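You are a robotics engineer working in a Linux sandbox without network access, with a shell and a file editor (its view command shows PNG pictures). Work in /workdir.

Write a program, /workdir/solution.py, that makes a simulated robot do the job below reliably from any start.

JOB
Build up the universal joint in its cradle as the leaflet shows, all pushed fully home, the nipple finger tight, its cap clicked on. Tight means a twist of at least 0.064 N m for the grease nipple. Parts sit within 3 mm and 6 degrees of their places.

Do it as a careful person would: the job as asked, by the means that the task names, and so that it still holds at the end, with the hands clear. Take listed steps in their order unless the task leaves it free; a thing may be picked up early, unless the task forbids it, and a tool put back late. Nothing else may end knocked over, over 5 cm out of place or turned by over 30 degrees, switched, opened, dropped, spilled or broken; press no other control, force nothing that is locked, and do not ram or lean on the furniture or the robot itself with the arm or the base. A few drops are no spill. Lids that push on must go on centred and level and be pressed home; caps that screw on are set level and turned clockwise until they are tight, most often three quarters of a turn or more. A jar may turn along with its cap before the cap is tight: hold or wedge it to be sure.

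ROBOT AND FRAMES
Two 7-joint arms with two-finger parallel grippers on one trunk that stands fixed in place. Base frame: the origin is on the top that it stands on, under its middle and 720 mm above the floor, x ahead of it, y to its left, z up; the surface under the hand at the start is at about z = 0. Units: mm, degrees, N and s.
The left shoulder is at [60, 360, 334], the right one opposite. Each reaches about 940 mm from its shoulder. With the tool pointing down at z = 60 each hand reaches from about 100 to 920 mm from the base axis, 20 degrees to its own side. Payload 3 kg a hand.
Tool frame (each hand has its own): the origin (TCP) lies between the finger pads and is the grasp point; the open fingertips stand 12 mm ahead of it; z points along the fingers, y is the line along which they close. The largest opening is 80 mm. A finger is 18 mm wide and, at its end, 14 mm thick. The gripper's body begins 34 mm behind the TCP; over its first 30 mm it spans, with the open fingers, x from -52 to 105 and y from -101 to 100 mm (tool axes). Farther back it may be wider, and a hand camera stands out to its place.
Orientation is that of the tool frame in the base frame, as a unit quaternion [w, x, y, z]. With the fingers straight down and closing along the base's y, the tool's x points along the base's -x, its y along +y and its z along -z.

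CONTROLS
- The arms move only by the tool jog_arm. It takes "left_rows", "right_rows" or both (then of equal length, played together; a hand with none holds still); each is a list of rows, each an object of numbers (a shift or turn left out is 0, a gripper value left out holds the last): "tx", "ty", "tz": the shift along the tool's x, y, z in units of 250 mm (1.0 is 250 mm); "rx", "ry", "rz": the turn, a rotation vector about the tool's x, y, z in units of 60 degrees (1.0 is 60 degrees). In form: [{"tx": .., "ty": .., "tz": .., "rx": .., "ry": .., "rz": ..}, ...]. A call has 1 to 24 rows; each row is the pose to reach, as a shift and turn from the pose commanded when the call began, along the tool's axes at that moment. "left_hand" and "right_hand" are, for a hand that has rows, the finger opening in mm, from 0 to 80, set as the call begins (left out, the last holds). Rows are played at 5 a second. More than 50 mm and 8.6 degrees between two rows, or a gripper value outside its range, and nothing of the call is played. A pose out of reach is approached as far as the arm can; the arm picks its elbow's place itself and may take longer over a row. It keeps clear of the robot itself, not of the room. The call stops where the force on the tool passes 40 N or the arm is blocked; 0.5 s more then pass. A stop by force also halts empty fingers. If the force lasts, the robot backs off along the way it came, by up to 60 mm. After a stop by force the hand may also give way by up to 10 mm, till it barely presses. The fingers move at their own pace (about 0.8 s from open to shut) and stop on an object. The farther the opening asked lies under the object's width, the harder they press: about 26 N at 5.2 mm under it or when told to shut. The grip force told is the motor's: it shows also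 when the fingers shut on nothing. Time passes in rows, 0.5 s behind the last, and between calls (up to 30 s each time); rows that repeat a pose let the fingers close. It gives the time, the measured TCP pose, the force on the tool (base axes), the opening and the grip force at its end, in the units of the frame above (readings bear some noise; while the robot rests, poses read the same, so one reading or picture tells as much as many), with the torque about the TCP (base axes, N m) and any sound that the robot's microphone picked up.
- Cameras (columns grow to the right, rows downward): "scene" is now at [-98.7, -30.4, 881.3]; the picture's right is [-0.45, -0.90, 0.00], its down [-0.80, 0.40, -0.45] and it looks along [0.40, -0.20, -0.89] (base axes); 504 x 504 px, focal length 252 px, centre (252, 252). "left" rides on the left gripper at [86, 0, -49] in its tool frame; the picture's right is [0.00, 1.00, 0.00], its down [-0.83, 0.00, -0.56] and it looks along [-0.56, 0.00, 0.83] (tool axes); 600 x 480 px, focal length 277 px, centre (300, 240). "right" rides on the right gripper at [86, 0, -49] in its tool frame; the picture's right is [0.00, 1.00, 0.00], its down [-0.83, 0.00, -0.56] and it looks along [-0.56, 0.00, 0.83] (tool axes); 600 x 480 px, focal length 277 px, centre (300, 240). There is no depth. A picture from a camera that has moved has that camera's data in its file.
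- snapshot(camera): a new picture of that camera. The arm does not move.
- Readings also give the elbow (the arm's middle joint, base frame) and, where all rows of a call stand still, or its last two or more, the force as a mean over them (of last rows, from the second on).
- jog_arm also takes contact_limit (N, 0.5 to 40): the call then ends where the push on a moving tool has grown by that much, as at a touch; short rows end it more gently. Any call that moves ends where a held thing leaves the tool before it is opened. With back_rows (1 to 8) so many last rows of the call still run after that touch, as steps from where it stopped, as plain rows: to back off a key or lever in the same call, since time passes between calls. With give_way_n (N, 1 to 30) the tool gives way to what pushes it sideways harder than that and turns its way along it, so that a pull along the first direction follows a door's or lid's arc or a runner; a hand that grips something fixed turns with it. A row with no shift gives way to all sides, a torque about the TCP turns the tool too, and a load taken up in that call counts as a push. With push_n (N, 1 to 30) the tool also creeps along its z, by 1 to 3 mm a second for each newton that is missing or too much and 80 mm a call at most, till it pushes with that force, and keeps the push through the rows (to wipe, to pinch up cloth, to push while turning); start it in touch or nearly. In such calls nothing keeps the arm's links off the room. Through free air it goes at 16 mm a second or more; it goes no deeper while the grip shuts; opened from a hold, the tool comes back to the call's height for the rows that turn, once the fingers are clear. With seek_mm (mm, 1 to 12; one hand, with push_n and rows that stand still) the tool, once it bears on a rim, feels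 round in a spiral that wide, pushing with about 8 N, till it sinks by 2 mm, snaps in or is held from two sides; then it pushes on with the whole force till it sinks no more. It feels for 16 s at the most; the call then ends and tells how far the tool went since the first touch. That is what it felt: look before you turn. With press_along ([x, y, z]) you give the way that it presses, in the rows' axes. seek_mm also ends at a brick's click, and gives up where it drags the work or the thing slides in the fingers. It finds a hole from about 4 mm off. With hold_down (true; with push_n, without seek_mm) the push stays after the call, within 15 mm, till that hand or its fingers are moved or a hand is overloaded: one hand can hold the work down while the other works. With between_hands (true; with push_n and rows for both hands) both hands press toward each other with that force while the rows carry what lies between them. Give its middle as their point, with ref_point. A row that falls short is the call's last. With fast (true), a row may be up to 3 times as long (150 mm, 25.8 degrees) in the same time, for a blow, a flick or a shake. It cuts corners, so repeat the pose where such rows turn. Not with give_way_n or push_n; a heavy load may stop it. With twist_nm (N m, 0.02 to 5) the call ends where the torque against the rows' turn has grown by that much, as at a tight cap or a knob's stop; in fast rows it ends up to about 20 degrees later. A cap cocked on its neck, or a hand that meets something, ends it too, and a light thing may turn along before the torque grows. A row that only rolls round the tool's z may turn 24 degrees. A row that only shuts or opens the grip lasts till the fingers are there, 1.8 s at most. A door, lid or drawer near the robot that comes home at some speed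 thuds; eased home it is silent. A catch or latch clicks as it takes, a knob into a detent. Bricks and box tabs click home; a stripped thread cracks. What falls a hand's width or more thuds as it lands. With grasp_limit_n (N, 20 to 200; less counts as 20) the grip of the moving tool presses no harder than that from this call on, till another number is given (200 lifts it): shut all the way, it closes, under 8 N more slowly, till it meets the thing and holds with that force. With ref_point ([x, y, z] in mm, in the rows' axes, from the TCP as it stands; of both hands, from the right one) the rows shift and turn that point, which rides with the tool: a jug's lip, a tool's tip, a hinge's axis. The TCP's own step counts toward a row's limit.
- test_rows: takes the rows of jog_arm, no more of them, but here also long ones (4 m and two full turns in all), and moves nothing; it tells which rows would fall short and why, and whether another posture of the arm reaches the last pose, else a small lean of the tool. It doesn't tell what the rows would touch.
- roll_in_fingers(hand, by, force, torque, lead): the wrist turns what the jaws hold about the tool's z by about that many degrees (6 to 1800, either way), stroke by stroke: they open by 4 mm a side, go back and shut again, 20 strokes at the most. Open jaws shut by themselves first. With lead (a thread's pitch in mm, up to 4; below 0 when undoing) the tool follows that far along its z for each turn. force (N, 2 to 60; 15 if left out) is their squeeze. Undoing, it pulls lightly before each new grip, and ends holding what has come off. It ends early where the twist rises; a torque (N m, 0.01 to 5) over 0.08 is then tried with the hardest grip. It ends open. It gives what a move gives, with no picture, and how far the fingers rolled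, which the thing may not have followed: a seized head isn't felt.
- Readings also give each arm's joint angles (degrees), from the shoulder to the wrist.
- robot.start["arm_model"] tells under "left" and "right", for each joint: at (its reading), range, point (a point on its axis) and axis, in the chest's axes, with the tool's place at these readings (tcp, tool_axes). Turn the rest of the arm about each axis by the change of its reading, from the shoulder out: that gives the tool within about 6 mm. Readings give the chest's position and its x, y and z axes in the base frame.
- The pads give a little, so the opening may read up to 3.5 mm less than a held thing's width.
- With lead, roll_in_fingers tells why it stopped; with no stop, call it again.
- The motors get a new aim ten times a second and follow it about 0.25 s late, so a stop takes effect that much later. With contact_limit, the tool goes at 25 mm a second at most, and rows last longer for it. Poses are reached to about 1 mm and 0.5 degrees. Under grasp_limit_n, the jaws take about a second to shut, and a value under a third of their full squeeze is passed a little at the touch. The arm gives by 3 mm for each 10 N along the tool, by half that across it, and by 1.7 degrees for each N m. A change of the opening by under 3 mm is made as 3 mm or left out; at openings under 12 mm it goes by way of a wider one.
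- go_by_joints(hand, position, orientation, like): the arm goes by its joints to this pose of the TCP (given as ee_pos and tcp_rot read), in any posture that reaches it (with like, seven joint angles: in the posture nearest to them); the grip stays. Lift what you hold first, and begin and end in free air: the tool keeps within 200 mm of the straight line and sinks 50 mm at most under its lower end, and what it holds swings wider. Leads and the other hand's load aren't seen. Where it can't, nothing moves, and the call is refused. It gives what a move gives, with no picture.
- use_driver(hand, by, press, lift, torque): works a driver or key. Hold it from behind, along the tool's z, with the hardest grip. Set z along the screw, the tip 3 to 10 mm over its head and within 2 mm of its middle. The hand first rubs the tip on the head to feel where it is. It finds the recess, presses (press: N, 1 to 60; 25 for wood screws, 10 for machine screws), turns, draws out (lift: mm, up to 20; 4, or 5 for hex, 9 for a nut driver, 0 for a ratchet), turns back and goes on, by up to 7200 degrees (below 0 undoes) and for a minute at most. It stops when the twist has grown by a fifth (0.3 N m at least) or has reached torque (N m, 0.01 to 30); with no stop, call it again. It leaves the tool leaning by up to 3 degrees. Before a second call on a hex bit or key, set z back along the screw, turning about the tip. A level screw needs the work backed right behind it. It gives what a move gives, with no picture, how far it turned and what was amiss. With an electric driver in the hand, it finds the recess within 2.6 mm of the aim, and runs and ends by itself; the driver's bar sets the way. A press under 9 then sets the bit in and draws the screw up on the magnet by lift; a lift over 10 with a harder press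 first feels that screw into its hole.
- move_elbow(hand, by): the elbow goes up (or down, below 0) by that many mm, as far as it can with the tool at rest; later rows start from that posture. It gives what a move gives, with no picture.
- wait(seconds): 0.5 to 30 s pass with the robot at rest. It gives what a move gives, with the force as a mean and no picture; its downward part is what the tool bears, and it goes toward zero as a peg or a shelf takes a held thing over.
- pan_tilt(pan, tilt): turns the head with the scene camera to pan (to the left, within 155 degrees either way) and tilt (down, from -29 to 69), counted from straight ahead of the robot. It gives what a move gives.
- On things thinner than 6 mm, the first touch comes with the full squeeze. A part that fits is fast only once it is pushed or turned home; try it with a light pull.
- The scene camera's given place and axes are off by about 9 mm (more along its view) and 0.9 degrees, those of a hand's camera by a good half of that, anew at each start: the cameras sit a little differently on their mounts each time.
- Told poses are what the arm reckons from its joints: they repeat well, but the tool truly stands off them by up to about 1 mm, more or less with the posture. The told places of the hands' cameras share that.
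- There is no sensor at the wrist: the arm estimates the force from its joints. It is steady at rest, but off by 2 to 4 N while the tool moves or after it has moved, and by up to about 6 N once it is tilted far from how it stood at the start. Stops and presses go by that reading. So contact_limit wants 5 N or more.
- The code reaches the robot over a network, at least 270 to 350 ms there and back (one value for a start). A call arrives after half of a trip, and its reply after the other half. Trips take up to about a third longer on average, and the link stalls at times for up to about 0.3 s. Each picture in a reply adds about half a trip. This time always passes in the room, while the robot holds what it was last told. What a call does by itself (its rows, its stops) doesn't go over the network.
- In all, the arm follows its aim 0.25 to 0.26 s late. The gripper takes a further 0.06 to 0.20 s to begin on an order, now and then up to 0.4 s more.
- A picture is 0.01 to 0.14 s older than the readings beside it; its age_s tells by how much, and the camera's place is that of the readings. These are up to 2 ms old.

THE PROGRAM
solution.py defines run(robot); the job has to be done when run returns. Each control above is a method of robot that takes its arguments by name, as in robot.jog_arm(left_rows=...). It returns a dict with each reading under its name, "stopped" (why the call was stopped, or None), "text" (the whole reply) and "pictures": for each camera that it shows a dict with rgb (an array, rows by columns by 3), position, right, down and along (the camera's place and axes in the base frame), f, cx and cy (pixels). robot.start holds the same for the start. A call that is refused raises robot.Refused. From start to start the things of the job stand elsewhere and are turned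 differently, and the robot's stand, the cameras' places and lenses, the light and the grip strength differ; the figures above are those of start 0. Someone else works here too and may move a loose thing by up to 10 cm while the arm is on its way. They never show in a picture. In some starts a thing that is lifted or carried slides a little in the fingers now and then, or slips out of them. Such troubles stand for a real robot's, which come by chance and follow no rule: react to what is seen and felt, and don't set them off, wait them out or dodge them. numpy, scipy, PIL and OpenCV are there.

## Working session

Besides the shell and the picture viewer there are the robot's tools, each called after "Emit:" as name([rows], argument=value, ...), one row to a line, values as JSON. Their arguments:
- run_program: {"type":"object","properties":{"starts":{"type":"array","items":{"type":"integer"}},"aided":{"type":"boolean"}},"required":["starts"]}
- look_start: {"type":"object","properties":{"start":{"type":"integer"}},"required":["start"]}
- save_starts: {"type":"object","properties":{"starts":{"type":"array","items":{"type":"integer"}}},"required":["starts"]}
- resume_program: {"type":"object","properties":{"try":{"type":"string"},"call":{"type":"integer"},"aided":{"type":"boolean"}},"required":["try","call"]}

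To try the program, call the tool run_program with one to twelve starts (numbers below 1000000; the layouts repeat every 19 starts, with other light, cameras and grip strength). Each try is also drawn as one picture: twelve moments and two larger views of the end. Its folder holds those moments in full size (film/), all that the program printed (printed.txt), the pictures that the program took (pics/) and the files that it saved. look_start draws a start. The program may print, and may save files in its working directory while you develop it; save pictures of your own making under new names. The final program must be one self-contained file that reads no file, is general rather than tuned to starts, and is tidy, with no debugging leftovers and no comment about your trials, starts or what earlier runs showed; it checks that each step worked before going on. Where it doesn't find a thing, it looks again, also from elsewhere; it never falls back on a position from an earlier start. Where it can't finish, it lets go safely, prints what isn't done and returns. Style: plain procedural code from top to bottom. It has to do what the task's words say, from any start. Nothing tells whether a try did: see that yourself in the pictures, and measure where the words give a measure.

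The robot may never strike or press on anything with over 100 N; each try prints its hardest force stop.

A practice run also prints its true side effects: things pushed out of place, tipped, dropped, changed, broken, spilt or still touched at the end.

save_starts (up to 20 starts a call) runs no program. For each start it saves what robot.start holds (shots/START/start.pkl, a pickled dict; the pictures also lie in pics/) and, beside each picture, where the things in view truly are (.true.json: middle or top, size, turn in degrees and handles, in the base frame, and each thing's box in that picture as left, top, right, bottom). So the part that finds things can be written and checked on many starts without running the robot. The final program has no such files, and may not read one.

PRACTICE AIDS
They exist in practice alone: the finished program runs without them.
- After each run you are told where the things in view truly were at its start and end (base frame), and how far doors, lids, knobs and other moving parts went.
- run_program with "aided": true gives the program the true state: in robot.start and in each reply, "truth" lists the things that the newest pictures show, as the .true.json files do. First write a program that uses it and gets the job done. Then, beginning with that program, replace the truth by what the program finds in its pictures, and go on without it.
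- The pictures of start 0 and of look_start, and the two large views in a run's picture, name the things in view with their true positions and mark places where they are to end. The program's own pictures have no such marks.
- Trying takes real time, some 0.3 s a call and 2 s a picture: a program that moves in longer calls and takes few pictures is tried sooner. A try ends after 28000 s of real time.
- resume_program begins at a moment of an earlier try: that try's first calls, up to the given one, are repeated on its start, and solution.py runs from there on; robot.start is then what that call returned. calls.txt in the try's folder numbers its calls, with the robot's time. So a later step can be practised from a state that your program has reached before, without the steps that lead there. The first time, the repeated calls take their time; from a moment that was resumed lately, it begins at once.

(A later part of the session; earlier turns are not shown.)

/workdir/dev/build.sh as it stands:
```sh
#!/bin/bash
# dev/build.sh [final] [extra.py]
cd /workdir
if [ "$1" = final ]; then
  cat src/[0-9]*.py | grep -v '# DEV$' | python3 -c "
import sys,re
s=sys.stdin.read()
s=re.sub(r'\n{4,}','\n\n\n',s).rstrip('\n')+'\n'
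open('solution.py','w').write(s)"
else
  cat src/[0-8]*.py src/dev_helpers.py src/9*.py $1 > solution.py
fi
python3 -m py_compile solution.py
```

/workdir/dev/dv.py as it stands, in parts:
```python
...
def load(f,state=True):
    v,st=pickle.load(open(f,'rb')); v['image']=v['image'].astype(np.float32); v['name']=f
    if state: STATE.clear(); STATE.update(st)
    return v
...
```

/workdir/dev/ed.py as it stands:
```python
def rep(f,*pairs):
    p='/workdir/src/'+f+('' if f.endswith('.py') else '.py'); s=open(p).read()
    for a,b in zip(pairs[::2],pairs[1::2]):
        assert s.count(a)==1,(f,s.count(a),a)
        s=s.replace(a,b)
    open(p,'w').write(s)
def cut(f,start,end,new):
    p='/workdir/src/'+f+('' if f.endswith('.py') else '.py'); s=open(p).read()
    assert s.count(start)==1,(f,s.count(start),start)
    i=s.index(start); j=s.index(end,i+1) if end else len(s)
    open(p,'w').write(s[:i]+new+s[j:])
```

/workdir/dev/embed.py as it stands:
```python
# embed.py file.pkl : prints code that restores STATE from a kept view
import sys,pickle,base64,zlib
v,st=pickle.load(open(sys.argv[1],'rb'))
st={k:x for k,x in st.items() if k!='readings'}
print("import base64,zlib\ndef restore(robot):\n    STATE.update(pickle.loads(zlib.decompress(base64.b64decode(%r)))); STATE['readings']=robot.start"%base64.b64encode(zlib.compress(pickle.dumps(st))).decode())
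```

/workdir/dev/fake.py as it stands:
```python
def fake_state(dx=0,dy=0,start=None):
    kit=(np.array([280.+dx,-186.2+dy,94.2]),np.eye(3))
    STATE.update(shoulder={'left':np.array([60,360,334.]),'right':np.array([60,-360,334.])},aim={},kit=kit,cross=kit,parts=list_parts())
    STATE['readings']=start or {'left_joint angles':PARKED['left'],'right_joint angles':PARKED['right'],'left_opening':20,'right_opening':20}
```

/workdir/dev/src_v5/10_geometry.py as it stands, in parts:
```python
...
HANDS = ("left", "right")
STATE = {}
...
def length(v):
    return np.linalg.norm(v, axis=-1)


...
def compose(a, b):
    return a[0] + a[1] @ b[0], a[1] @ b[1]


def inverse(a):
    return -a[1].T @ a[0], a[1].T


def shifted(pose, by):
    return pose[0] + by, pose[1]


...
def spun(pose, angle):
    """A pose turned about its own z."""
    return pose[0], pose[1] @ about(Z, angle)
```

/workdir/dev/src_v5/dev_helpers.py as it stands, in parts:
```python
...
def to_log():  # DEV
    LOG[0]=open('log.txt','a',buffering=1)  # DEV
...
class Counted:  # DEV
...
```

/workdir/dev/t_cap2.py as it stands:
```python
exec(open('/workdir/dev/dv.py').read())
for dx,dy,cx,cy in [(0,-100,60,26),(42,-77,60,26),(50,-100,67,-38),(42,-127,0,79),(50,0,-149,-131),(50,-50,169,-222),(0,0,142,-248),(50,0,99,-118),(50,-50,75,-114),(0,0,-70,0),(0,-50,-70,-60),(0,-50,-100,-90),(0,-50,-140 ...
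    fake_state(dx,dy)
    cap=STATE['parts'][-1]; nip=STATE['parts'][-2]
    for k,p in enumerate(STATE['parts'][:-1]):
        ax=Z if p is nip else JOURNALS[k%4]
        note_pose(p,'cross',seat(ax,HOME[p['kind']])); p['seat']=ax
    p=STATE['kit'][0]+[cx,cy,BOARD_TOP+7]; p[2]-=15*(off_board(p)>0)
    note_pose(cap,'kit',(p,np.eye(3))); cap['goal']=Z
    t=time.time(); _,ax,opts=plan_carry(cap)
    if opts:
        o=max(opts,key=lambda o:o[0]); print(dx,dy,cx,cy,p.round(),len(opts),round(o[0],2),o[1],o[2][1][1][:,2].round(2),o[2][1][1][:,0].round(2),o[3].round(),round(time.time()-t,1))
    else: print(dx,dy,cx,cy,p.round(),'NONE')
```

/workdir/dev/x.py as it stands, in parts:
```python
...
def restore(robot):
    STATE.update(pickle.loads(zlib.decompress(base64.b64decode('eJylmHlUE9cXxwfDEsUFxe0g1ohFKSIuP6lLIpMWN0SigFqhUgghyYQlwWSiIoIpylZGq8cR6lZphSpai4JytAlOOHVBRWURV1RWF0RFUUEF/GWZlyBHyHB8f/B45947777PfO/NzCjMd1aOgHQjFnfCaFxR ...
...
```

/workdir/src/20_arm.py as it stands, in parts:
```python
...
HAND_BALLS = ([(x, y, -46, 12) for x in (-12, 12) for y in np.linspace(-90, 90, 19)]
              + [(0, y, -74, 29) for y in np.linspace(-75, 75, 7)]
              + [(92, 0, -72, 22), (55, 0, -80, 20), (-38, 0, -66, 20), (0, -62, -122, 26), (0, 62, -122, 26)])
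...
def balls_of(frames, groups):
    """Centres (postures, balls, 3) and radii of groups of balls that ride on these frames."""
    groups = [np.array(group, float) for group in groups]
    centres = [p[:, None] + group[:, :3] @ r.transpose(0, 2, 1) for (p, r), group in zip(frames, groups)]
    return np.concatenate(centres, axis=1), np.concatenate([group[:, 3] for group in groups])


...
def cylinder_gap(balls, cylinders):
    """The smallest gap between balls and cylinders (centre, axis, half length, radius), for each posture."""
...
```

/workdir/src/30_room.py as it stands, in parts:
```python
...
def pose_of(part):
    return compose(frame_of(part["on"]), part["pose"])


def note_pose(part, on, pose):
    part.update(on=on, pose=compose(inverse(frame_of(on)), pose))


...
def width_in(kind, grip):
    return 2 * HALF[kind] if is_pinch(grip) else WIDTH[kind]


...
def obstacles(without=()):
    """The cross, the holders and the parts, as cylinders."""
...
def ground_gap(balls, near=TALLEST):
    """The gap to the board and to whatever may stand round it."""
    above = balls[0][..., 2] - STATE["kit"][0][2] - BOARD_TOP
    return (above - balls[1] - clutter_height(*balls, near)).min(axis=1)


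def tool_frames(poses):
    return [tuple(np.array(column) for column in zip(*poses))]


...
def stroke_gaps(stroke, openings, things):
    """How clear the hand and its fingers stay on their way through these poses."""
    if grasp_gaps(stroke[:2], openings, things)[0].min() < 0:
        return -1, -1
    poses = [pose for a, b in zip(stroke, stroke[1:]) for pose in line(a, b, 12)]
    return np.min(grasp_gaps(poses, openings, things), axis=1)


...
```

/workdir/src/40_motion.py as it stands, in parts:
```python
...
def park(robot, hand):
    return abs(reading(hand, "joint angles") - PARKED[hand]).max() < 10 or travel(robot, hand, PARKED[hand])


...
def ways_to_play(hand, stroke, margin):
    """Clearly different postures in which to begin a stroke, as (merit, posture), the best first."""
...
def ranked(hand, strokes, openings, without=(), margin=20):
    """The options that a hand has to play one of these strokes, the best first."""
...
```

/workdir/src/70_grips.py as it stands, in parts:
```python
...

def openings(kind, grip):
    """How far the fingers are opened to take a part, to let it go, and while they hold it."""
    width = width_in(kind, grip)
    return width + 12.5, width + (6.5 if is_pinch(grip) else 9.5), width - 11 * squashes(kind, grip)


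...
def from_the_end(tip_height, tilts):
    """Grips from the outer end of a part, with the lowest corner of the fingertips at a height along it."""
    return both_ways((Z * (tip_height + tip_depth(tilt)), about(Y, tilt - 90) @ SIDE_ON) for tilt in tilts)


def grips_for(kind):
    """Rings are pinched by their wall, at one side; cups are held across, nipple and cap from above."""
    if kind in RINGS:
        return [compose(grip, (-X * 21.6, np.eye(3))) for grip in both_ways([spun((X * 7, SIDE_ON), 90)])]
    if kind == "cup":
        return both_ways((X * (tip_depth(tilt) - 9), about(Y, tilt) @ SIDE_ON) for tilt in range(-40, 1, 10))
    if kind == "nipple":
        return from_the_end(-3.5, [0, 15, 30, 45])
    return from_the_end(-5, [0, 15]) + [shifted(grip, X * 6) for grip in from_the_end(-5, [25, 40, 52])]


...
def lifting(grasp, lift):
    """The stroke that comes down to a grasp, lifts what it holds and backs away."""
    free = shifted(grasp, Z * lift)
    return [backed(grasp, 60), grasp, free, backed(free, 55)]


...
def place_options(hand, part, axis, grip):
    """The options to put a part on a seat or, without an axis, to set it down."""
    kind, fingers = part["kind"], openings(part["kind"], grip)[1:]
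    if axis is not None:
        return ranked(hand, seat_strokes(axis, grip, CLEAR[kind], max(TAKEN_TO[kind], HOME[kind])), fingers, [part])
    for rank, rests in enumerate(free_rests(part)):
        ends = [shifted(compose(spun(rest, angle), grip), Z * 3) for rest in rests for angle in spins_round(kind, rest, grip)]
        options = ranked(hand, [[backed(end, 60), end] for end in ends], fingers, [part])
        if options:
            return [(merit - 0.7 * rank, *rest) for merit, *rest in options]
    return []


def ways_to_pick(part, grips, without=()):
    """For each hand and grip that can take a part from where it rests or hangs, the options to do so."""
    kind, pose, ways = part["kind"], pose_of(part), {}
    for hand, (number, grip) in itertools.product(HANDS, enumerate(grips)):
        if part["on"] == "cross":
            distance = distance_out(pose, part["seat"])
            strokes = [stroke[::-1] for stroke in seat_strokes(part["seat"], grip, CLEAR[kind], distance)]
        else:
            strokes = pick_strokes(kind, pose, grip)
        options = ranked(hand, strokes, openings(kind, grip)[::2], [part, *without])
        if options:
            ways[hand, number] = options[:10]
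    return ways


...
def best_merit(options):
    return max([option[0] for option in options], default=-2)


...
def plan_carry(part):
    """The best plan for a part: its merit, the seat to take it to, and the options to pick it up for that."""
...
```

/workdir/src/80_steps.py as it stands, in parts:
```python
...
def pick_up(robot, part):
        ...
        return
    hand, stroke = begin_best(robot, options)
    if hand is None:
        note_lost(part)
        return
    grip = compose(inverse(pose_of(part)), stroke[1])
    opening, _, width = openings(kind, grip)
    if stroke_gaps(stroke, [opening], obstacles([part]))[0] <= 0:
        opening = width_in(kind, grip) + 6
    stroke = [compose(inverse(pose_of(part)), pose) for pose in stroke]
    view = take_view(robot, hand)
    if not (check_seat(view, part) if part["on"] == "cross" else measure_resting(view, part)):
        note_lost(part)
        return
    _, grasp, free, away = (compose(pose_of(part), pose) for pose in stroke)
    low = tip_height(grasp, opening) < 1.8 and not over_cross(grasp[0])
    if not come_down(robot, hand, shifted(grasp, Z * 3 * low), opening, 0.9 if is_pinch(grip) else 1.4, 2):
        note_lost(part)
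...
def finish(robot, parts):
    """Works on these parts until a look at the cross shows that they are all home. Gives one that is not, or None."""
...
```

View /workdir/m1.png

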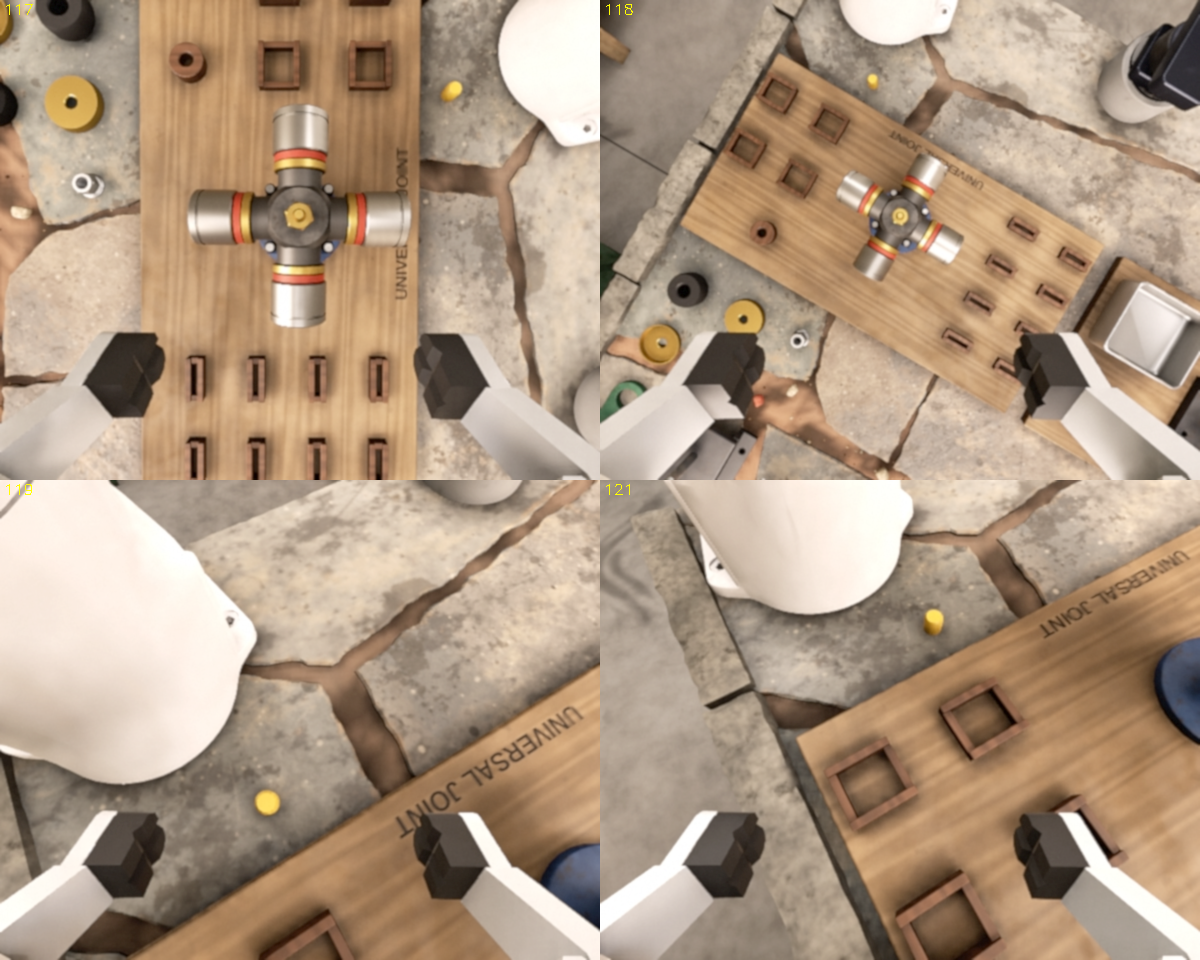

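```bash
cd /workdir; cat > dev/t.py <<'EOF'
exec(open('/workdir/dev/dv.py').read())
load('/workdir/runs/038_start1048/v121.pkl')
cap=STATE['parts'][-1]
note_pose(cap,'kit',(np.array([181.,-317,7]),np.eye(3)))
pose=pose_of(cap); things=obstacles([cap])
print=builtins.print
for tilt in (25,30,33,36,40,45,52):
  for sh in (6,):
    for gi,grip in enumerate([shifted(g,X*sh) for g in from_the_end(-5,[tilt])]):
        for ang in range(0,360,15):
            g=compose(spun(pose,ang),grip)
            if g[1][0,2]>-0.3 : continue
            b=balls_of(tool_frames([g]),[HAND_BALLS]); d=length(b[0][0,:,:2]-[60,-360])-b[1]
            if d.min()<100: continue
            st=lifting(g,20)
            gap=stroke_gaps(st,openings('cap',grip)[::2],things)
            print(tilt,gi,ang,'z',g[1][:,2].round(2),'x',g[1][:,0].round(2),'tcp',g[0].round(1),'hand r',round(d.min()),'gaps',np.round(gap,1),'body',round(cylinder_gap(b,things)[0],1),round(ground_gap(b,15)[0],1),[(h,[round(w[0],2) for w in ways_to_play(h,st,20)]) for h in HANDS])
EOF
python3 dev/t.py
```

```text
25 1 0 z [-0.42  0.   -0.91] x [ 0.91  0.   -0.42] tcp [ 187.  -317.    16.5] hand r 108 gaps [ 2.1 34.4] body 6.8 5.1 [('left', [np.float64(0.25), np.float64(0.21), np.float64(0.13)]), ('right', [])]
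25 1 15 z [-0.41 -0.11 -0.91] x [ 0.88  0.23 -0.42] tcp [ 186.8 -315.4   16.5] hand r 108 gaps [-1 -1] body 16.4 5.1 [('left', [np.float64(0.25), np.float64(0.21), np.float64(0.13)]), ('right', [])]
25 1 30 z [-0.37 -0.21 -0.91] x [ 0.78  0.45 -0.42] tcp [ 186.2 -314.    16.5] hand r 108 gaps [-1 -1] body 16.2 5.1 [('left', [np.float64(0.25), np.float64(0.24), np.float64(0.16)]), ('right', [])]
25 1 345 z [-0.41  0.11 -0.91] x [ 0.88 -0.23 -0.42] tcp [ 186.8 -318.6   16.5] hand r 108 gaps [ 0.9 33.5] body 3.9 5.1 [('left', [np.float64(0.26), np.float64(0.21), np.float64(0.12)]), ('right', [])]
30 1 0 z [-0.5   0.   -0.87] x [ 0.87  0.   -0.5 ] tcp [ 187.  -317.    16.7] hand r 114 gaps [-1 -1] body 2.7 -4.7 [('left', [np.float64(0.46), np.float64(0.43), np.float64(0.34)]), ('right', [])]
30 1 15 z [-0.48 -0.13 -0.87] x [ 0.84  0.22 -0.5 ] tcp [ 186.8 -315.4   16.7] hand r 114 gaps [-1 -1] body 13.7 -4.7 [('left', [np.float64(0.47), np.float64(0.43), np.float64(0.36)]), ('right', [])]
30 1 30 z [-0.43 -0.25 -0.87] x [ 0.75  0.43 -0.5 ] tcp [ 186.2 -314.    16.7] hand r 114 gaps [-1 -1] body 13.7 -4.7 [('left', [np.float64(0.46), np.float64(0.46), np.float64(0.36)]), ('right', [])]
30 1 45 z [-0.35 -0.35 -0.87] x [ 0.61  0.61 -0.5 ] tcp [ 185.2 -312.8   16.7] hand r 114 gaps [-1 -1] body 13.6 -4.7 [('left', [np.float64(0.45), np.float64(0.44), np.float64(0.37)]), ('right', [])]
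30 1 345 z [-0.48  0.13 -0.87] x [ 0.84 -0.22 -0.5 ] tcp [ 186.8 -318.6   16.7] hand r 112 gaps [-1 -1] body -0.7 -4.7 [('left', [np.float64(0.42), np.float64(0.36), np.float64(0.29)]), ('right', [])]
33 1 0 z [-0.54  0.   -0.84] x [ 0.84  0.   -0.54] tcp [ 187.  -317.    16.7] hand r 118 gaps [-1 -1] body 0.1 -10.7 [('left', [np.float64(0.58), np.float64(0.55), np.float64(0.46)]), ('right', [])]
33 1 15 z [-0.53 -0.14 -0.84] x [ 0.81  0.22 -0.54] tcp [ 186.8 -315.4   16.7] hand r 118 gaps [-1 -1] body 12.1 -10.7 [('left', [np.float64(0.59), np.float64(0.56), np.float64(0.49)]), ('right', [])]
33 1 30 z [-0.47 -0.27 -0.84] x [ 0.73  0.42 -0.54] tcp [ 186.2 -314.    16.7] hand r 118 gaps [-1 -1] body 11.9 -10.7 [('left', [np.float64(0.59), np.float64(0.58), np.float64(0.5)]), ('right', [])]
33 1 45 z [-0.39 -0.39 -0.84] x [ 0.59  0.59 -0.54] tcp [ 185.2 -312.8   16.7] hand r 118 gaps [-1 -1] body 12.0 -10.7 [('left', [np.float64(0.56), np.float64(0.55), np.float64(0.48)]), ('right', [])]
33 1 345 z [-0.53  0.14 -0.84] x [ 0.81 -0.22 -0.54] tcp [ 186.8 -318.6   16.7] hand r 115 gaps [-1 -1] body -2.1 -10.7 [('left', [np.float64(0.49), np.float64(0.41), np.float64(0.37)]), ('right', [])]
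36 1 0 z [-0.59  0.   -0.81] x [ 0.81  0.   -0.59] tcp [ 187.  -317.    16.8] hand r 122 gaps [-1 -1] body -0.8 -16.8 [('left', [np.float64(0.7), np.float64(0.66), np.float64(0.59)]), ('right', [])]
36 1 15 z [-0.57 -0.15 -0.81] x [ 0.78  0.21 -0.59] tcp [ 186.8 -315.4   16.8] hand r 122 gaps [-1 -1] body 10.5 -16.8 [('left', [np.float64(0.72), np.float64(0.72), np.float64(0.62)]), ('right', [])]
36 1 30 z [-0.51 -0.29 -0.81] x [ 0.7   0.4  -0.59] tcp [ 186.2 -314.    16.8] hand r 122 gaps [-1 -1] body 10.0 -16.8 [('left', [np.float64(0.71), np.float64(0.71), np.float64(0.62)]), ('right', [])]
36 1 45 z [-0.42 -0.42 -0.81] x [ 0.57  0.57 -0.59] tcp [ 185.2 -312.8   16.8] hand r 121 gaps [-1 -1] body 10.1 -16.8 [('left', [np.float64(0.68), np.float64(0.67), np.float64(0.6)]), ('right', [])]
36 1 345 z [-0.57  0.15 -0.81] x [ 0.78 -0.21 -0.59] tcp [ 186.8 -318.6   16.8] hand r 117 gaps [-1 -1] body -2.3 -16.8 [('left', [np.float64(0.57), np.float64(0.51), np.float64(0.44)]), ('right', [])]
40 1 0 z [-0.64  0.   -0.77] x [ 0.77  0.   -0.64] tcp [ 187.  -317.    16.7] hand r 127 gaps [-1 -1] body -1.9 -25.0 [('left', [np.float64(0.86), np.float64(0.84), np.float64(0.76)]), ('right', [])]
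40 1 15 z [-0.62 -0.17 -0.77] x [ 0.74  0.2  -0.64] tcp [ 186.8 -315.4   16.7] hand r 128 gaps [-1 -1] body 8.0 -25.0 [('left', [np.float64(0.89), np.float64(0.89), np.float64(0.79)]), ('right', [])]
40 1 30 z [-0.56 -0.32 -0.77] x [ 0.66  0.38 -0.64] tcp [ 186.2 -314.    16.7] hand r 127 gaps [-1 -1] body 7.4 -25.0 [('left', [np.float64(0.88), np.float64(0.88), np.float64(0.77)]), ('right', [])]
40 1 45 z [-0.45 -0.45 -0.77] x [ 0.54  0.54 -0.64] tcp [ 185.2 -312.8   16.7] hand r 126 gaps [-1 -1] body 7.3 -25.0 [('left', [np.float64(0.83), np.float64(0.82), np.float64(0.76)]), ('right', [])]
40 1 60 z [-0.32 -0.56 -0.77] x [ 0.38  0.66 -0.64] tcp [ 184.  -311.8   16.7] hand r 112 gaps [-1 -1] body 7.8 -25.0 [('left', [np.float64(0.38), np.float64(0.34), np.float64(0.32)]), ('right', [])]
40 1 345 z [-0.62  0.17 -0.77] x [ 0.74 -0.2  -0.64] tcp [ 186.8 -318.6   16.7] hand r 120 gaps [-1 -1] body -2.3 -25.0 [('left', [np.float64(0.53), np.float64(0.42), np.float64(0.36)]), ('right', [])]
45 0 60 z [-0.35 -0.61 -0.71] x [-0.35 -0.61  0.71] tcp [ 184.  -311.8   16.6] hand r 100 gaps [-1 -1] body 4.0 -2.2 [('left', [np.float64(-0.03), np.float64(-0.07), np.float64(-0.1)]), ('right', [np.float64(-0.03), np.float64(-0.21), np.float64(-0.23)])]
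45 0 330 z [-0.61  0.35 -0.71] x [-0.61  0.35  0.71] tcp [ 186.2 -320.    16.6] hand r 101 gaps [-1 -1] body -7.1 0.6 [('left', []), ('right', [])]
45 1 0 z [-0.71  0.   -0.71] x [ 0.71  0.   -0.71] tcp [ 187.  -317.    16.6] hand r 133 gaps [-1 -1] body -9.5 -35.3 [('left', [np.float64(0.9), np.float64(0.86), np.float64(0.84)]), ('right', [np.float64(0.14), np.float64(0.11), np.float64(0.07)])]
45 1 15 z [-0.68 -0.18 -0.71] x [ 0.68  0.18 -0.71] tcp [ 186.8 -315.4   16.6] hand r 134 gaps [-1 -1] body 4.0 -35.3 [('left', [np.float64(0.89), np.float64(0.89), np.float64(0.84)]), ('right', [np.float64(0.24), np.float64(0.2), np.float64(0.15)])]
45 1 30 z [-0.61 -0.35 -0.71] x [ 0.61  0.35 -0.71] tcp [ 186.2 -314.    16.6] hand r 134 gaps [-1 -1] body 3.7 -35.3 [('left', [np.float64(0.89), np.float64(0.88), np.float64(0.78)]), ('right', [np.float64(0.22), np.float64(0.18), np.float64(0.14)])]
45 1 45 z [-0.5  -0.5  -0.71] x [ 0.5   0.5  -0.71] tcp [ 185.2 -312.8   16.6] hand r 132 gaps [-1 -1] body 3.7 -35.3 [('left', [np.float64(0.88), np.float64(0.88), np.float64(0.76)]), ('right', [np.float64(0.08), np.float64(0.06), np.float64(0.04)])]
45 1 60 z [-0.35 -0.61 -0.71] x [ 0.35  0.61 -0.71] tcp [ 184.  -311.8   16.6] hand r 116 gaps [-1 -1] body 4.0 -35.3 [('left', [np.float64(0.49), np.float64(0.45), np.float64(0.45)]), ('right', [np.float64(-0.05), np.float64(-0.2), np.float64(-0.24)])]
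45 1 330 z [-0.61  0.35 -0.71] x [ 0.61 -0.35 -0.71] tcp [ 186.2 -320.    16.6] hand r 102 gaps [-1 -1] body -4.9 -35.3 [('left', []), ('right', [])]
45 1 345 z [-0.68  0.18 -0.71] x [ 0.68 -0.18 -0.71] tcp [ 186.8 -318.6   16.6] hand r 124 gaps [-1 -1] body -10.5 -35.3 [('left', []), ('right', [np.float64(0.01), np.float64(-0.05), np.float64(-0.08)])]
52 0 0 z [-0.79  0.   -0.62] x [-0.62  0.    0.79] tcp [ 187.  -317.    16.2] hand r 112 gaps [-1 -1] body -16.2 -8.9 [('left', [np.float64(0.36), np.float64(0.31), np.float64(0.29)]), ('right', [np.float64(0.38), np.float64(0.35), np.float64(0.34)])]
52 0 15 z [-0.76 -0.2  -0.62] x [-0.59 -0.16  0.79] tcp [ 186.8 -315.4   16.2] hand r 112 gaps [-1 -1] body -1.9 -8.9 [('left', [np.float64(0.37), np.float64(0.36), np.float64(0.3)]), ('right', [np.float64(0.38), np.float64(0.38), np.float64(0.38)])]
52 0 30 z [-0.68 -0.39 -0.62] x [-0.53 -0.31  0.79] tcp [ 186.2 -314.    16.2] hand r 112 gaps [-1 -1] body -2.9 -8.9 [('left', [np.float64(0.36), np.float64(0.36), np.float64(0.26)]), ('right', [np.float64(0.38), np.float64(0.37), np.float64(0.36)])]
52 0 45 z [-0.56 -0.56 -0.62] x [-0.44 -0.44  0.79] tcp [ 185.2 -312.8   16.2] hand r 112 gaps [-1 -1] body -1.6 -8.9 [('left', [np.float64(0.34), np.float64(0.33), np.float64(0.23)]), ('right', [np.float64(0.35), np.float64(0.33), np.float64(0.31)])]
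52 0 60 z [-0.39 -0.68 -0.62] x [-0.31 -0.53  0.79] tcp [ 184.  -311.8   16.2] hand r 111 gaps [-1 -1] body -1.9 -8.9 [('left', [np.float64(0.31), np.float64(0.29), np.float64(0.27)]), ('right', [np.float64(0.32), np.float64(0.25), np.float64(0.24)])]
52 0 330 z [-0.68  0.39 -0.62] x [-0.53  0.31  0.79] tcp [ 186.2 -320.    16.2] hand r 106 gaps [-1 -1] body -16.4 -8.9 [('left', []), ('right', [np.float64(0.25), np.float64(0.21), np.float64(0.19)])]
52 0 345 z [-0.76  0.2  -0.62] x [-0.59  0.16  0.79] tcp [ 186.8 -318.6   16.2] hand r 111 gaps [-1 -1] body -5.6 -8.9 [('left', []), ('right', [np.float64(0.33), np.float64(0.3), np.float64(0.26)])]
52 1 0 z [-0.79  0.   -0.62] x [ 0.62  0.   -0.79] tcp [ 187.  -317.    16.2] hand r 141 gaps [-1 -1] body -16.1 -49.8 [('left', [np.float64(0.89), np.float64(0.82), np.float64(0.79)]), ('right', [np.float64(0.58), np.float64(0.5), np.float64(0.37)])]
52 1 15 z [-0.76 -0.2  -0.62] x [ 0.59  0.16 -0.79] tcp [ 186.8 -315.4   16.2] hand r 143 gaps [-1 -1] body -1.9 -49.8 [('left', [np.float64(0.89), np.float64(0.88), np.float64(0.82)]), ('right', [np.float64(0.64), np.float64(0.6), np.float64(0.43)])]
52 1 30 z [-0.68 -0.39 -0.62] x [ 0.53  0.31 -0.79] tcp [ 186.2 -314.    16.2] hand r 143 gaps [-1 -1] body -2.9 -49.8 [('left', [np.float64(0.88), np.float64(0.87), np.float64(0.66)]), ('right', [np.float64(0.64), np.float64(0.63), np.float64(0.44)])]
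52 1 45 z [-0.56 -0.56 -0.62] x [ 0.44  0.44 -0.79] tcp [ 185.2 -312.8   16.2] hand r 139 gaps [-1 -1] body -1.6 -49.8 [('left', [np.float64(0.87), np.float64(0.87), np.float64(0.65)]), ('right', [np.float64(0.59), np.float64(0.59), np.float64(0.42)])]
52 1 60 z [-0.39 -0.68 -0.62] x [ 0.31  0.53 -0.79] tcp [ 184.  -311.8   16.2] hand r 121 gaps [-1 -1] body -1.9 -49.8 [('left', [np.float64(0.63), np.float64(0.61), np.float64(0.59)]), ('right', [np.float64(0.51), np.float64(0.44), np.float64(0.36)])]
52 1 330 z [-0.68  0.39 -0.62] x [ 0.53 -0.31 -0.79] tcp [ 186.2 -320.    16.2] hand r 106 gaps [-1 -1] body -10.1 -49.8 [('left', []), ('right', [np.float64(0.18), np.float64(0.13), np.float64(0.11)])]
52 1 345 z [-0.76  0.2  -0.62] x [ 0.59 -0.16 -0.79] tcp [ 186.8 -318.6   16.2] hand r 129 gaps [-1 -1] body -19.5 -49.8 [('left', []), ('right', [np.float64(0.47), np.float64(0.39), np.float64(0.29)])]
```

```bash
cd /workdir; grep -a "plan\|begin" runs/038_start1048/log.txt | tail -n +70 | head -24 | cut -c1-200; cat > dev/t.py <<'EOF'
exec(open('/workdir/dev/dv.py').read())
load('/workdir/runs/038_start1048/v121.pkl')
cap=STATE['parts'][-1]
note_pose(cap,'kit',(np.array([181.,-317,7]),np.eye(3)))
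pose=pose_of(cap); things=obstacles([cap])
print=builtins.print
for tilt in (20,25,):
  for sh,off in itertools.product((6,8),(-25,0,25)):
    for gi,grip in enumerate([shifted(g,X*sh+Y*off) for g in from_the_end(-5,[tilt])]):
        for ang in np.arange(0,360,7.5):
            g=compose(spun(pose,ang),grip)
            if g[1][0,2]>-0.2 : continue
            b=balls_of(tool_frames([g]),[HAND_BALLS]); d=length(b[0][0,:,:2]-[60,-360])-b[1]
            if d.min()<104: continue
            st=lifting(g,20)
            op=(26.5+2*abs(off),14)
            gap=stroke_gaps(st,op,things)
            if gap[0]<0: continue
            print(tilt,sh,off,gi,ang,'z',g[1][:,2].round(2),'tcp',g[0].round(1),'r',round(length(g[0][:2]-[60,-360])),'hand r',round(d.min()),'gaps',np.round(gap,1),'body',round(cylinder_gap(b,things)[0],1),round(ground_gap(b,15)[0],1),[round(float(best_merit(ranked(h,[st],op,[cap]))),2) for h in HANDS])
EOF
python3 dev/t.py
```

```text
   begin left merit 0.94 at [ 400.9 -180.5  308.9] z [-0.56  0.   -0.83] x [-0.83  0.    0.56]
   begin left merit 0.90 at [ 388.6 -278.2  131.2] z [-0.   -0.56 -0.83] x [-0.   -0.83  0.56]
   begin left merit 0.92 at [ 471.4 -225.2  221.2] z [-0.28 -0.48 -0.83] x [-0.41 -0.72  0.56]
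   begin left merit 0.93 at [ 406.2 -146.3  221.2] z [-0.48 -0.28 -0.83] x [-0.72 -0.41  0.56]
   begin left merit 0.96 at [418.5 -10.9 221.1] z [-0.56  0.   -0.83] x [-0.83  0.    0.56]
   begin right merit 0.97 at [ 401.2 -329.   230.4] z [-0.48 -0.28 -0.83] x [-0.72 -0.41  0.56]
   begin left merit 0.91 at [ 365.9 -310.4  134.2] z [ 0.56 -0.   -0.83] x [ 0.83 -0.    0.56]
   plan [0. 0. 1.] 74 1.3 1.3
   begin left merit 1.30 at [ 457.4 -239.    37.1] z [ 0. -0. -1.] x [ 1. -0.  0.]
   begin left merit 0.97 at [ 328.7 -186.4  137.1] z [ 0.  0. -1.] x [1.   0.02 0.  ]
   begin left merit 0.97 at [ 329.7 -186.5  145. ] z [-0. -0. -1.] x [ 0.86  0.52 -0.  ]
   begin right merit 0.96 at [ 332.2 -133.3  207.3] z [-0.   -0.56 -0.83] x [-0.   -0.83  0.56]
   begin right merit 0.98 at [ 383.9 -158.4  317.5] z [-0.48 -0.28 -0.83] x [-0.72 -0.41  0.56]
   begin right merit 0.12 at [ 203.9 -311.3  103.3] z [-0.68  0.39 -0.62] x [-0.53  0.31  0.79]
   plan [0. 0. 1.] 6 -0.16 -0.16
   begin left merit -0.16 at [ 186.5 -316.4   17.3] z [-0.42  0.   -0.91] x [ 0.91  0.   -0.42]
   begin left merit -0.23 at [ 186.5 -316.4   17.3] z [-0.42  0.   -0.91] x [ 0.91  0.   -0.42]
   begin left merit -0.49 at [ 186.5 -316.4   17.3] z [-0.42  0.   -0.91] x [ 0.91  0.   -0.42]
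   begin right merit 0.97 at [ 362.1 -134.8  317.6] z [-0.28 -0.48 -0.83] x [-0.41 -0.72  0.56]
   begin right merit -0.04 at [ 208.2 -312.8  103.3] z [-0.68  0.39 -0.62] x [-0.53  0.31  0.79]
   plan [0. 0. 1.] 3 -1.24 -1.24
   begin left merit -1.24 at [ 186.5 -316.4   17.3] z [-0.42  0.   -0.91] x [ 0.91  0.   -0.42]
   begin left merit -1.31 at [ 186.5 -316.4   17.3] z [-0.42  0.   -0.91] x [ 0.91  0.   -0.42]
   begin left merit -1.57 at [ 186.5 -316.4   17.3] z [-0.42  0.   -0.91] x [ 0.91  0.   -0.42]
20 6 25 1 0.0 z [-0.34  0.   -0.94] tcp [ 187.  -292.    16.2] r 144 hand r 113 gaps [10.1 36.6] body 20.3 14.7 [0.29, -2.0]
20 8 0 1 345.0 z [-0.33  0.09 -0.94] tcp [ 188.7 -319.1   16.2] r 135 hand r 104 gaps [ 8.  33.8] body 11.0 14.7 [0.0, -0.29]
20 8 25 1 0.0 z [-0.34  0.   -0.94] tcp [ 189.  -292.    16.2] r 146 hand r 114 gaps [ 8.3 34.7] body 18.7 14.7 [0.34, -2.0]
25 6 0 1 0.0 z [-0.42  0.   -0.91] tcp [ 187.  -317.    16.5] r 134 hand r 108 gaps [ 2.1 34.4] body 6.8 5.1 [-0.28, -2.0]
25 6 0 1 7.5 z [-0.42 -0.06 -0.91] tcp [ 186.9 -316.2   16.5] r 134 hand r 108 gaps [ 2.1 30.9] body 10.1 5.1 [-0.28, -2.0]
25 6 0 1 345.0 z [-0.41  0.11 -0.91] tcp [ 186.8 -318.6   16.5] r 133 hand r 108 gaps [ 0.9 33.5] body 3.9 5.1 [-0.36, -2.0]
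25 6 0 1 352.5 z [-0.42  0.06 -0.91] tcp [ 186.9 -317.8   16.5] r 134 hand r 108 gaps [ 2.1 36.1] body 6.0 5.1 [-0.28, -2.0]
25 6 25 1 0.0 z [-0.42  0.   -0.91] tcp [ 187.  -292.    16.5] r 144 hand r 118 gaps [ 1.7 34.4] body 15.1 5.1 [0.05, -2.0]
25 8 0 1 0.0 z [-0.42  0.   -0.91] tcp [ 189.  -317.    16.5] r 136 hand r 110 gaps [ 2.1 32.6] body 7.8 5.1 [-0.22, -2.0]
25 8 0 1 7.5 z [-0.42 -0.06 -0.91] tcp [ 188.9 -316.    16.5] r 136 hand r 110 gaps [ 2.1 29.1] body 11.6 5.1 [-0.22, -2.0]
25 8 0 1 345.0 z [-0.41  0.11 -0.91] tcp [ 188.7 -319.1   16.5] r 135 hand r 110 gaps [ 2.1 31.7] body 5.2 5.1 [-0.22, -2.0]
25 8 0 1 352.5 z [-0.42  0.06 -0.91] tcp [ 188.9 -318.    16.5] r 136 hand r 110 gaps [ 2.1 34.2] body 7.5 5.1 [-0.22, -2.0]
25 8 25 1 0.0 z [-0.42  0.   -0.91] tcp [ 189.  -292.    16.5] r 146 hand r 120 gaps [ 0.3 32.6] body 13.2 5.1 [0.01, -2.0]
```

```bash
cd /workdir; cat > dev/e.py <<'EOF'
exec(open('/workdir/dev/ed.py').read())
rep('70_grips','''def openings(kind, grip):
    """How far the fingers are opened to take a part, to let it go, and while they hold it."""
    width = width_in(kind, grip)
    return width + 12.5, width''','''def sweep(grip):
    """How far to one side of the hand a part stands; the closing finger sweeps it to the middle."""
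    return abs(inverse(grip)[0][1])


def openings(kind, grip):
    """How far the fingers are opened to take a part, to let it go, and while they hold it."""
    width = width_in(kind, grip)
    return width + 12.5 + 2 * sweep(grip), width''',
'''    return from_the_end(-5, [0, 15]) + [shifted(grip, X * 6) for grip in from_the_end(-5, [25, 40, 52])]
''','''    leaning = [shifted(grip, X * 6) for grip in from_the_end(-5, [25, 40, 52])]
    aside = [shifted(grip, (7, side * 26, 0)) for grip in from_the_end(-5, [23]) for side in (-1, 1)]
    return from_the_end(-5, [0, 15]) + leaning + aside
''',
'''            ways[hand, number] = options[:10]''','''            ways[hand, number] = [(merit - sweep(grip) / 200, *rest) for merit, *rest in options[:10]]''',
'''    kind, fingers = part["kind"], openings(part["kind"], grip)[1:]
    if axis''','''    kind, fingers = part["kind"], openings(part["kind"], grip)[1:]
    grip = compose(grip, (inverse(grip)[0] * Y, np.eye(3)))
    if axis''')
rep('80_steps','''        opening = width_in(kind, grip) + 6
''','''        opening -= 6.5
''')
EOF
python3 dev/e.py; python3 dev/t_cap2.py; cat > dev/t.py <<'EOF'
exec(open('/workdir/dev/dv.py').read())
load('/workdir/runs/038_start1048/v121.pkl')
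cap=STATE['parts'][-1]
for d in [(0,0),(2,0),(-2,0),(0,3),(0,-3)]:
  note_pose(cap,'kit',(np.array([181.+d[0],-317+d[1],7]),np.eye(3)))
  m,ax,opts=plan_carry(cap)
  for o in sorted(opts,key=lambda o:-o[0])[:2]: print(d,round(o[0],2),o[1],o[2][1][0].round(1),o[2][1][1][:,2].round(2),o[2][1][1][:,0].round(2),o[3].round())
EOF
python3 dev/t.py
```

```text
(0, 0) 0.18 left [ 188.  -291.    16.4] [-0.39  0.   -0.92] [ 0.92  0.   -0.39] [  69.   45.    4.   91.   24.   54. -124.]
(0, 0) 0.12 left [ 188.  -291.    16.4] [-0.39  0.   -0.92] [ 0.92  0.   -0.39] [  40.   53.   39.   92.  -11.   52. -104.]
(2, 0) 0.13 left [ 190.  -291.    16.4] [-0.39  0.   -0.92] [ 0.92  0.   -0.39] [  69.   45.    4.   91.   24.   54. -124.]
(2, 0) 0.07 left [ 190.  -291.    16.4] [-0.39  0.   -0.92] [ 0.92  0.   -0.39] [  40.   54.   39.   92.  -11.   52. -104.]
(-2, 0) 0.23 left [ 186.  -291.    16.4] [-0.39  0.   -0.92] [ 0.92  0.   -0.39] [  70.   45.    3.   91.   24.   54. -124.]
(-2, 0) 0.17 left [ 186.  -291.    16.4] [-0.39  0.   -0.92] [ 0.92  0.   -0.39] [  41.   53.   38.   92.  -11.   51. -104.]
(0, 3) 0.15 left [ 188.  -288.    16.4] [-0.39  0.   -0.92] [ 0.92  0.   -0.39] [  69.   44.    4.   92.   24.   54. -124.]
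(0, 3) 0.09 left [ 188.  -288.    16.4] [-0.39  0.   -0.92] [ 0.92  0.   -0.39] [  40.   53.   39.   93.  -11.   51. -104.]
(0, -3) 0.23 left [ 188.  -294.    16.4] [-0.39  0.   -0.92] [ 0.92  0.   -0.39] [  70.   45.    3.   90.   24.   54. -124.]
(0, -3) 0.17 left [ 188.  -294.    16.4] [-0.39  0.   -0.92] [ 0.92  0.   -0.39] [  41.   54.   38.   91.  -11.   52. -104.]Traceback (most recent call last):
  File "/workdir/dev/t_cap2.py", line 10, in <module>
    t=time.time(); _,ax,opts=plan_carry(cap)
                             ~~~~~~~~~~^^^^^
  File "/workdir/src/70_grips.py", line 277, in plan_carry
    picking = ways_to_pick(part, grips)
  File "/workdir/src/70_grips.py", line 179, in ways_to_pick
    options = ranked(hand, strokes, openings(kind, grip)[::2], [part, *without])
  File "/workdir/src/40_motion.py", line 232, in ranked
    cost = (max(0, 8 - gap) / 16 + max(0, plenty - finger_gap) / 10 + 0.3 * repeats(stroke)
                                                                            ~~~~~~~^^^^^^^^
  File "/workdir/src/40_motion.py", line 222, in repeats
    for tried in STATE["tried"])
                 ~~~~~^^^^^^^^^
KeyError: 'tried'
```

```bash
cd /workdir; sed -i "s/    fake_state(dx,dy)$/    fake_state(dx,dy); STATE['tried']=[]/" dev/t_cap2.py; python3 dev/t_cap2.py; python3 dev/embed.py runs/038_start1048/v117.pkl > dev/x.py; cat >> dev/x.py <<'EOF'

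def run(robot):
    robot = Counted(robot); to_log()
    restore(robot); STATE["aim"] = {}
    note_pose(STATE["parts"][-1], None, (np.array([181., -317, 7]), np.eye(3)))
    STATE["parts"][-1]["goal"] = Z
    print("TEST", finish(robot, STATE["parts"]))
    for hand in HANDS: park(robot, hand)
EOF
dev/build.sh dev/x.py; sed -n 488,497p runs/038_start1048/calls.txt | cut -c1-150; sed -n 652,664p runs/038_start1048/log.txt | cut -c1-200
```

```text
0 -100 60 26 [ 340. -260.   22.] 40 0.87 left [-0.45 -0.45 -0.77] [-0.54 -0.54  0.64] [ 54.  41.   2. 101.  57.  47.  56.] 0.9
42 -77 60 26 [ 382. -237.   22.] 40 0.95 right [-0.45 -0.45 -0.77] [-0.54 -0.54  0.64] [ 39.  22. -10. 131.  -8.  66. -12.] 1.1
50 -100 67 -38 [ 397. -324.   22.] 35 0.94 right [-0.64  0.   -0.77] [-0.77  0.    0.64] [  8.  22.  -3. 130.   4.  68.   1.] 1.1
42 -127 0 79 [ 322. -234.   22.] 38 0.8 right [-0.   -0.64 -0.77] [-0.   -0.77  0.64] [ 32.  11.  12. 151. -36.  55. -14.] 1.2
50 0 -149 -131 [ 181. -317.    7.] 9 0.16 left [-0.39  0.   -0.92] [ 0.92  0.   -0.39] [  69.   45.    4.   91.   24.   54. -124.] 2.1
50 -50 169 -222 [ 499. -458.    7.] 9 1.02 right [-0.42  0.   -0.91] [-0.91  0.    0.42] [ -4.  27.  -6. 122.  -2.  56.  -9.] 0.9
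0 0 142 -248 [ 422. -434.   22.] 120 0.92 right [-0.32 -0.56 -0.77] [-0.38 -0.66  0.64] [ 16.  17. -10. 141. -36.  54. -24.] 4.9
50 0 99 -118 [ 429. -304.   22.] 177 1.28 left [-0.  0. -1.] [ 0.5  -0.87 -0.  ] [  61.   56.    0.   68.   -0.   56. -179.] 3.6
50 -50 75 -114 [ 405. -350.   22.] 126 1.07 right [-0.41  0.11 -0.91] [-0.88  0.23  0.42] [  4.  12.  -6. 143.   9.  49.   6.] 2.8
0 0 -70 0 [ 210. -186.   22.] 3 -0.62 left [ 0.66 -0.18 -0.73] [ 0.71 -0.19  0.68] [ 81.  26.   5. 127. -81.  43. -39.] 2.9
0 -50 -70 -60 [ 210. -296.   22.] NONE
0 -50 -100 -90 [ 180. -326.   22.] NONE
0 -50 -140 -60 [ 140. -296.    7.] NONE
0 -50 -140 100 [ 140. -136.    7.] 48 1.25 left [ 0.  0. -1.] [0.97 0.26 0.  ] [ 43.  26.  35. 135. -32.  27. -62.] 1.6
488 1152.9 s go_by_joints
489 1154.7 s go_by_joints
490 1156.3 s go_by_joints
491 1158.6 s go_by_joints
492 1158.9 s test_rows
493 1159.2 s snapshot
494 1167.1 s go_by_joints
495 1167.4 s test_rows
496 1167.7 s snapshot
497 1178.4 s go_by_joints
   goq r 1158.6 [332.5, -133.7, 207.4] e [0.3, -0.4, 0.1, 0.2] F [0.1, 0.6, 0.6] op 79.7 0.0 J [53, -6, -3, 145, -23, 70, -26] 0  
   cross v117 [ 329.95 -186.26   92.86] [ 0.02 -0.01 -0.65] 0.84
   seated v117 cup [-1. -0. -0.] 55.54 tilt 0.7      support 0.78 contrast 0.78
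   cross v117 [ 329.94 -186.26   92.89] [ 0.02 -0.01 -0.65] 0.85
   seated v117 cup [1. 0. 0.] 55.91 tilt 0.6      support 0.87 contrast 0.87
   cross v117 [ 329.91 -186.26   92.8 ] [ 0.02  0.   -0.65] 0.85
   seated v117 cup [-0. -1. -0.] 55.37 tilt 1.2      support 0.88 contrast 0.88
   cross v117 [ 329.91 -186.26   92.81] [ 0.02  0.   -0.65] 0.85
   seated v117 cup [0. 1. 0.] 55.79 tilt 0.9      support 0.86 contrast 0.86
STEP cap [0. 0. 1.] None None 1158.6 calls 493
   begin right merit 0.98 at [ 383.9 -158.4  317.5] z [-0.48 -0.28 -0.83] x [-0.72 -0.41  0.56]
   goq r 1167.1 [384.3, -158.6, 316.8] e [0.4, -0.2, -0.7, 0.2] F [-0.1, 0.6, -0.1] op 79.7 0.0 J [29, -6, 2, 126, 1, 94, 1] 1  
   kit [ 325.4  -188.69   94.76] [-0.04  0.07 -0.16] []
```

Emit:
resume_program(try="038_start1048", call=493, aided=true)

```text
start 1048: the program ran to its end; ended at 1267 s after 46 calls; force stops 0; side effects: none; picture: runs/040_start1048/film.png
truly, at the start (base frame, mm): 
truly, at the end (base frame, mm): dust ring middle [330.0, -153.0, 94.0], turned 0.0 degrees; rubber seal middle [330.0, -147.0, 94.0], turned 0.0 degrees; needle cup middle [274.0, -186.0, 94.0], turned 89.0 degrees; dust ring middle [330.0, -220.0, 94.0], turned 179.0 degrees; rubber seal middle [369.0, -186.0, 94.0], turned -91.0 degrees; needle cup middle [386.0, -187.0, 94.0], turned -90.0 degrees; dust ring middle [363.0, -186.0, 94.0], turned -90.0 degrees; rubber seal middle [329.0, -225.0, 94.0], turned 179.0 degrees; needle cup middle [329.0, -242.0, 94.0], turned 179.0 degrees; dust ring middle [296.0, -186.0, 94.0], turned 90.0 degrees; rubber seal middle [291.0, -186.0, 94.0], turned 90.0 degrees; needle cup middle [330.0, -130.0, 94.0], turned -1.0 degrees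; grease nipple middle [330.0, -186.0, 117.0], turned 104.0 degrees; dust cap middle [330.0, -186.0, 127.0], turned 165.0 degrees; wing nut middle [350.0, 341.0, 157.0], turned -90.0 degrees; copper washer middle [350.0, 341.0, 143.0], turned -90.0 degrees
TEST None
```

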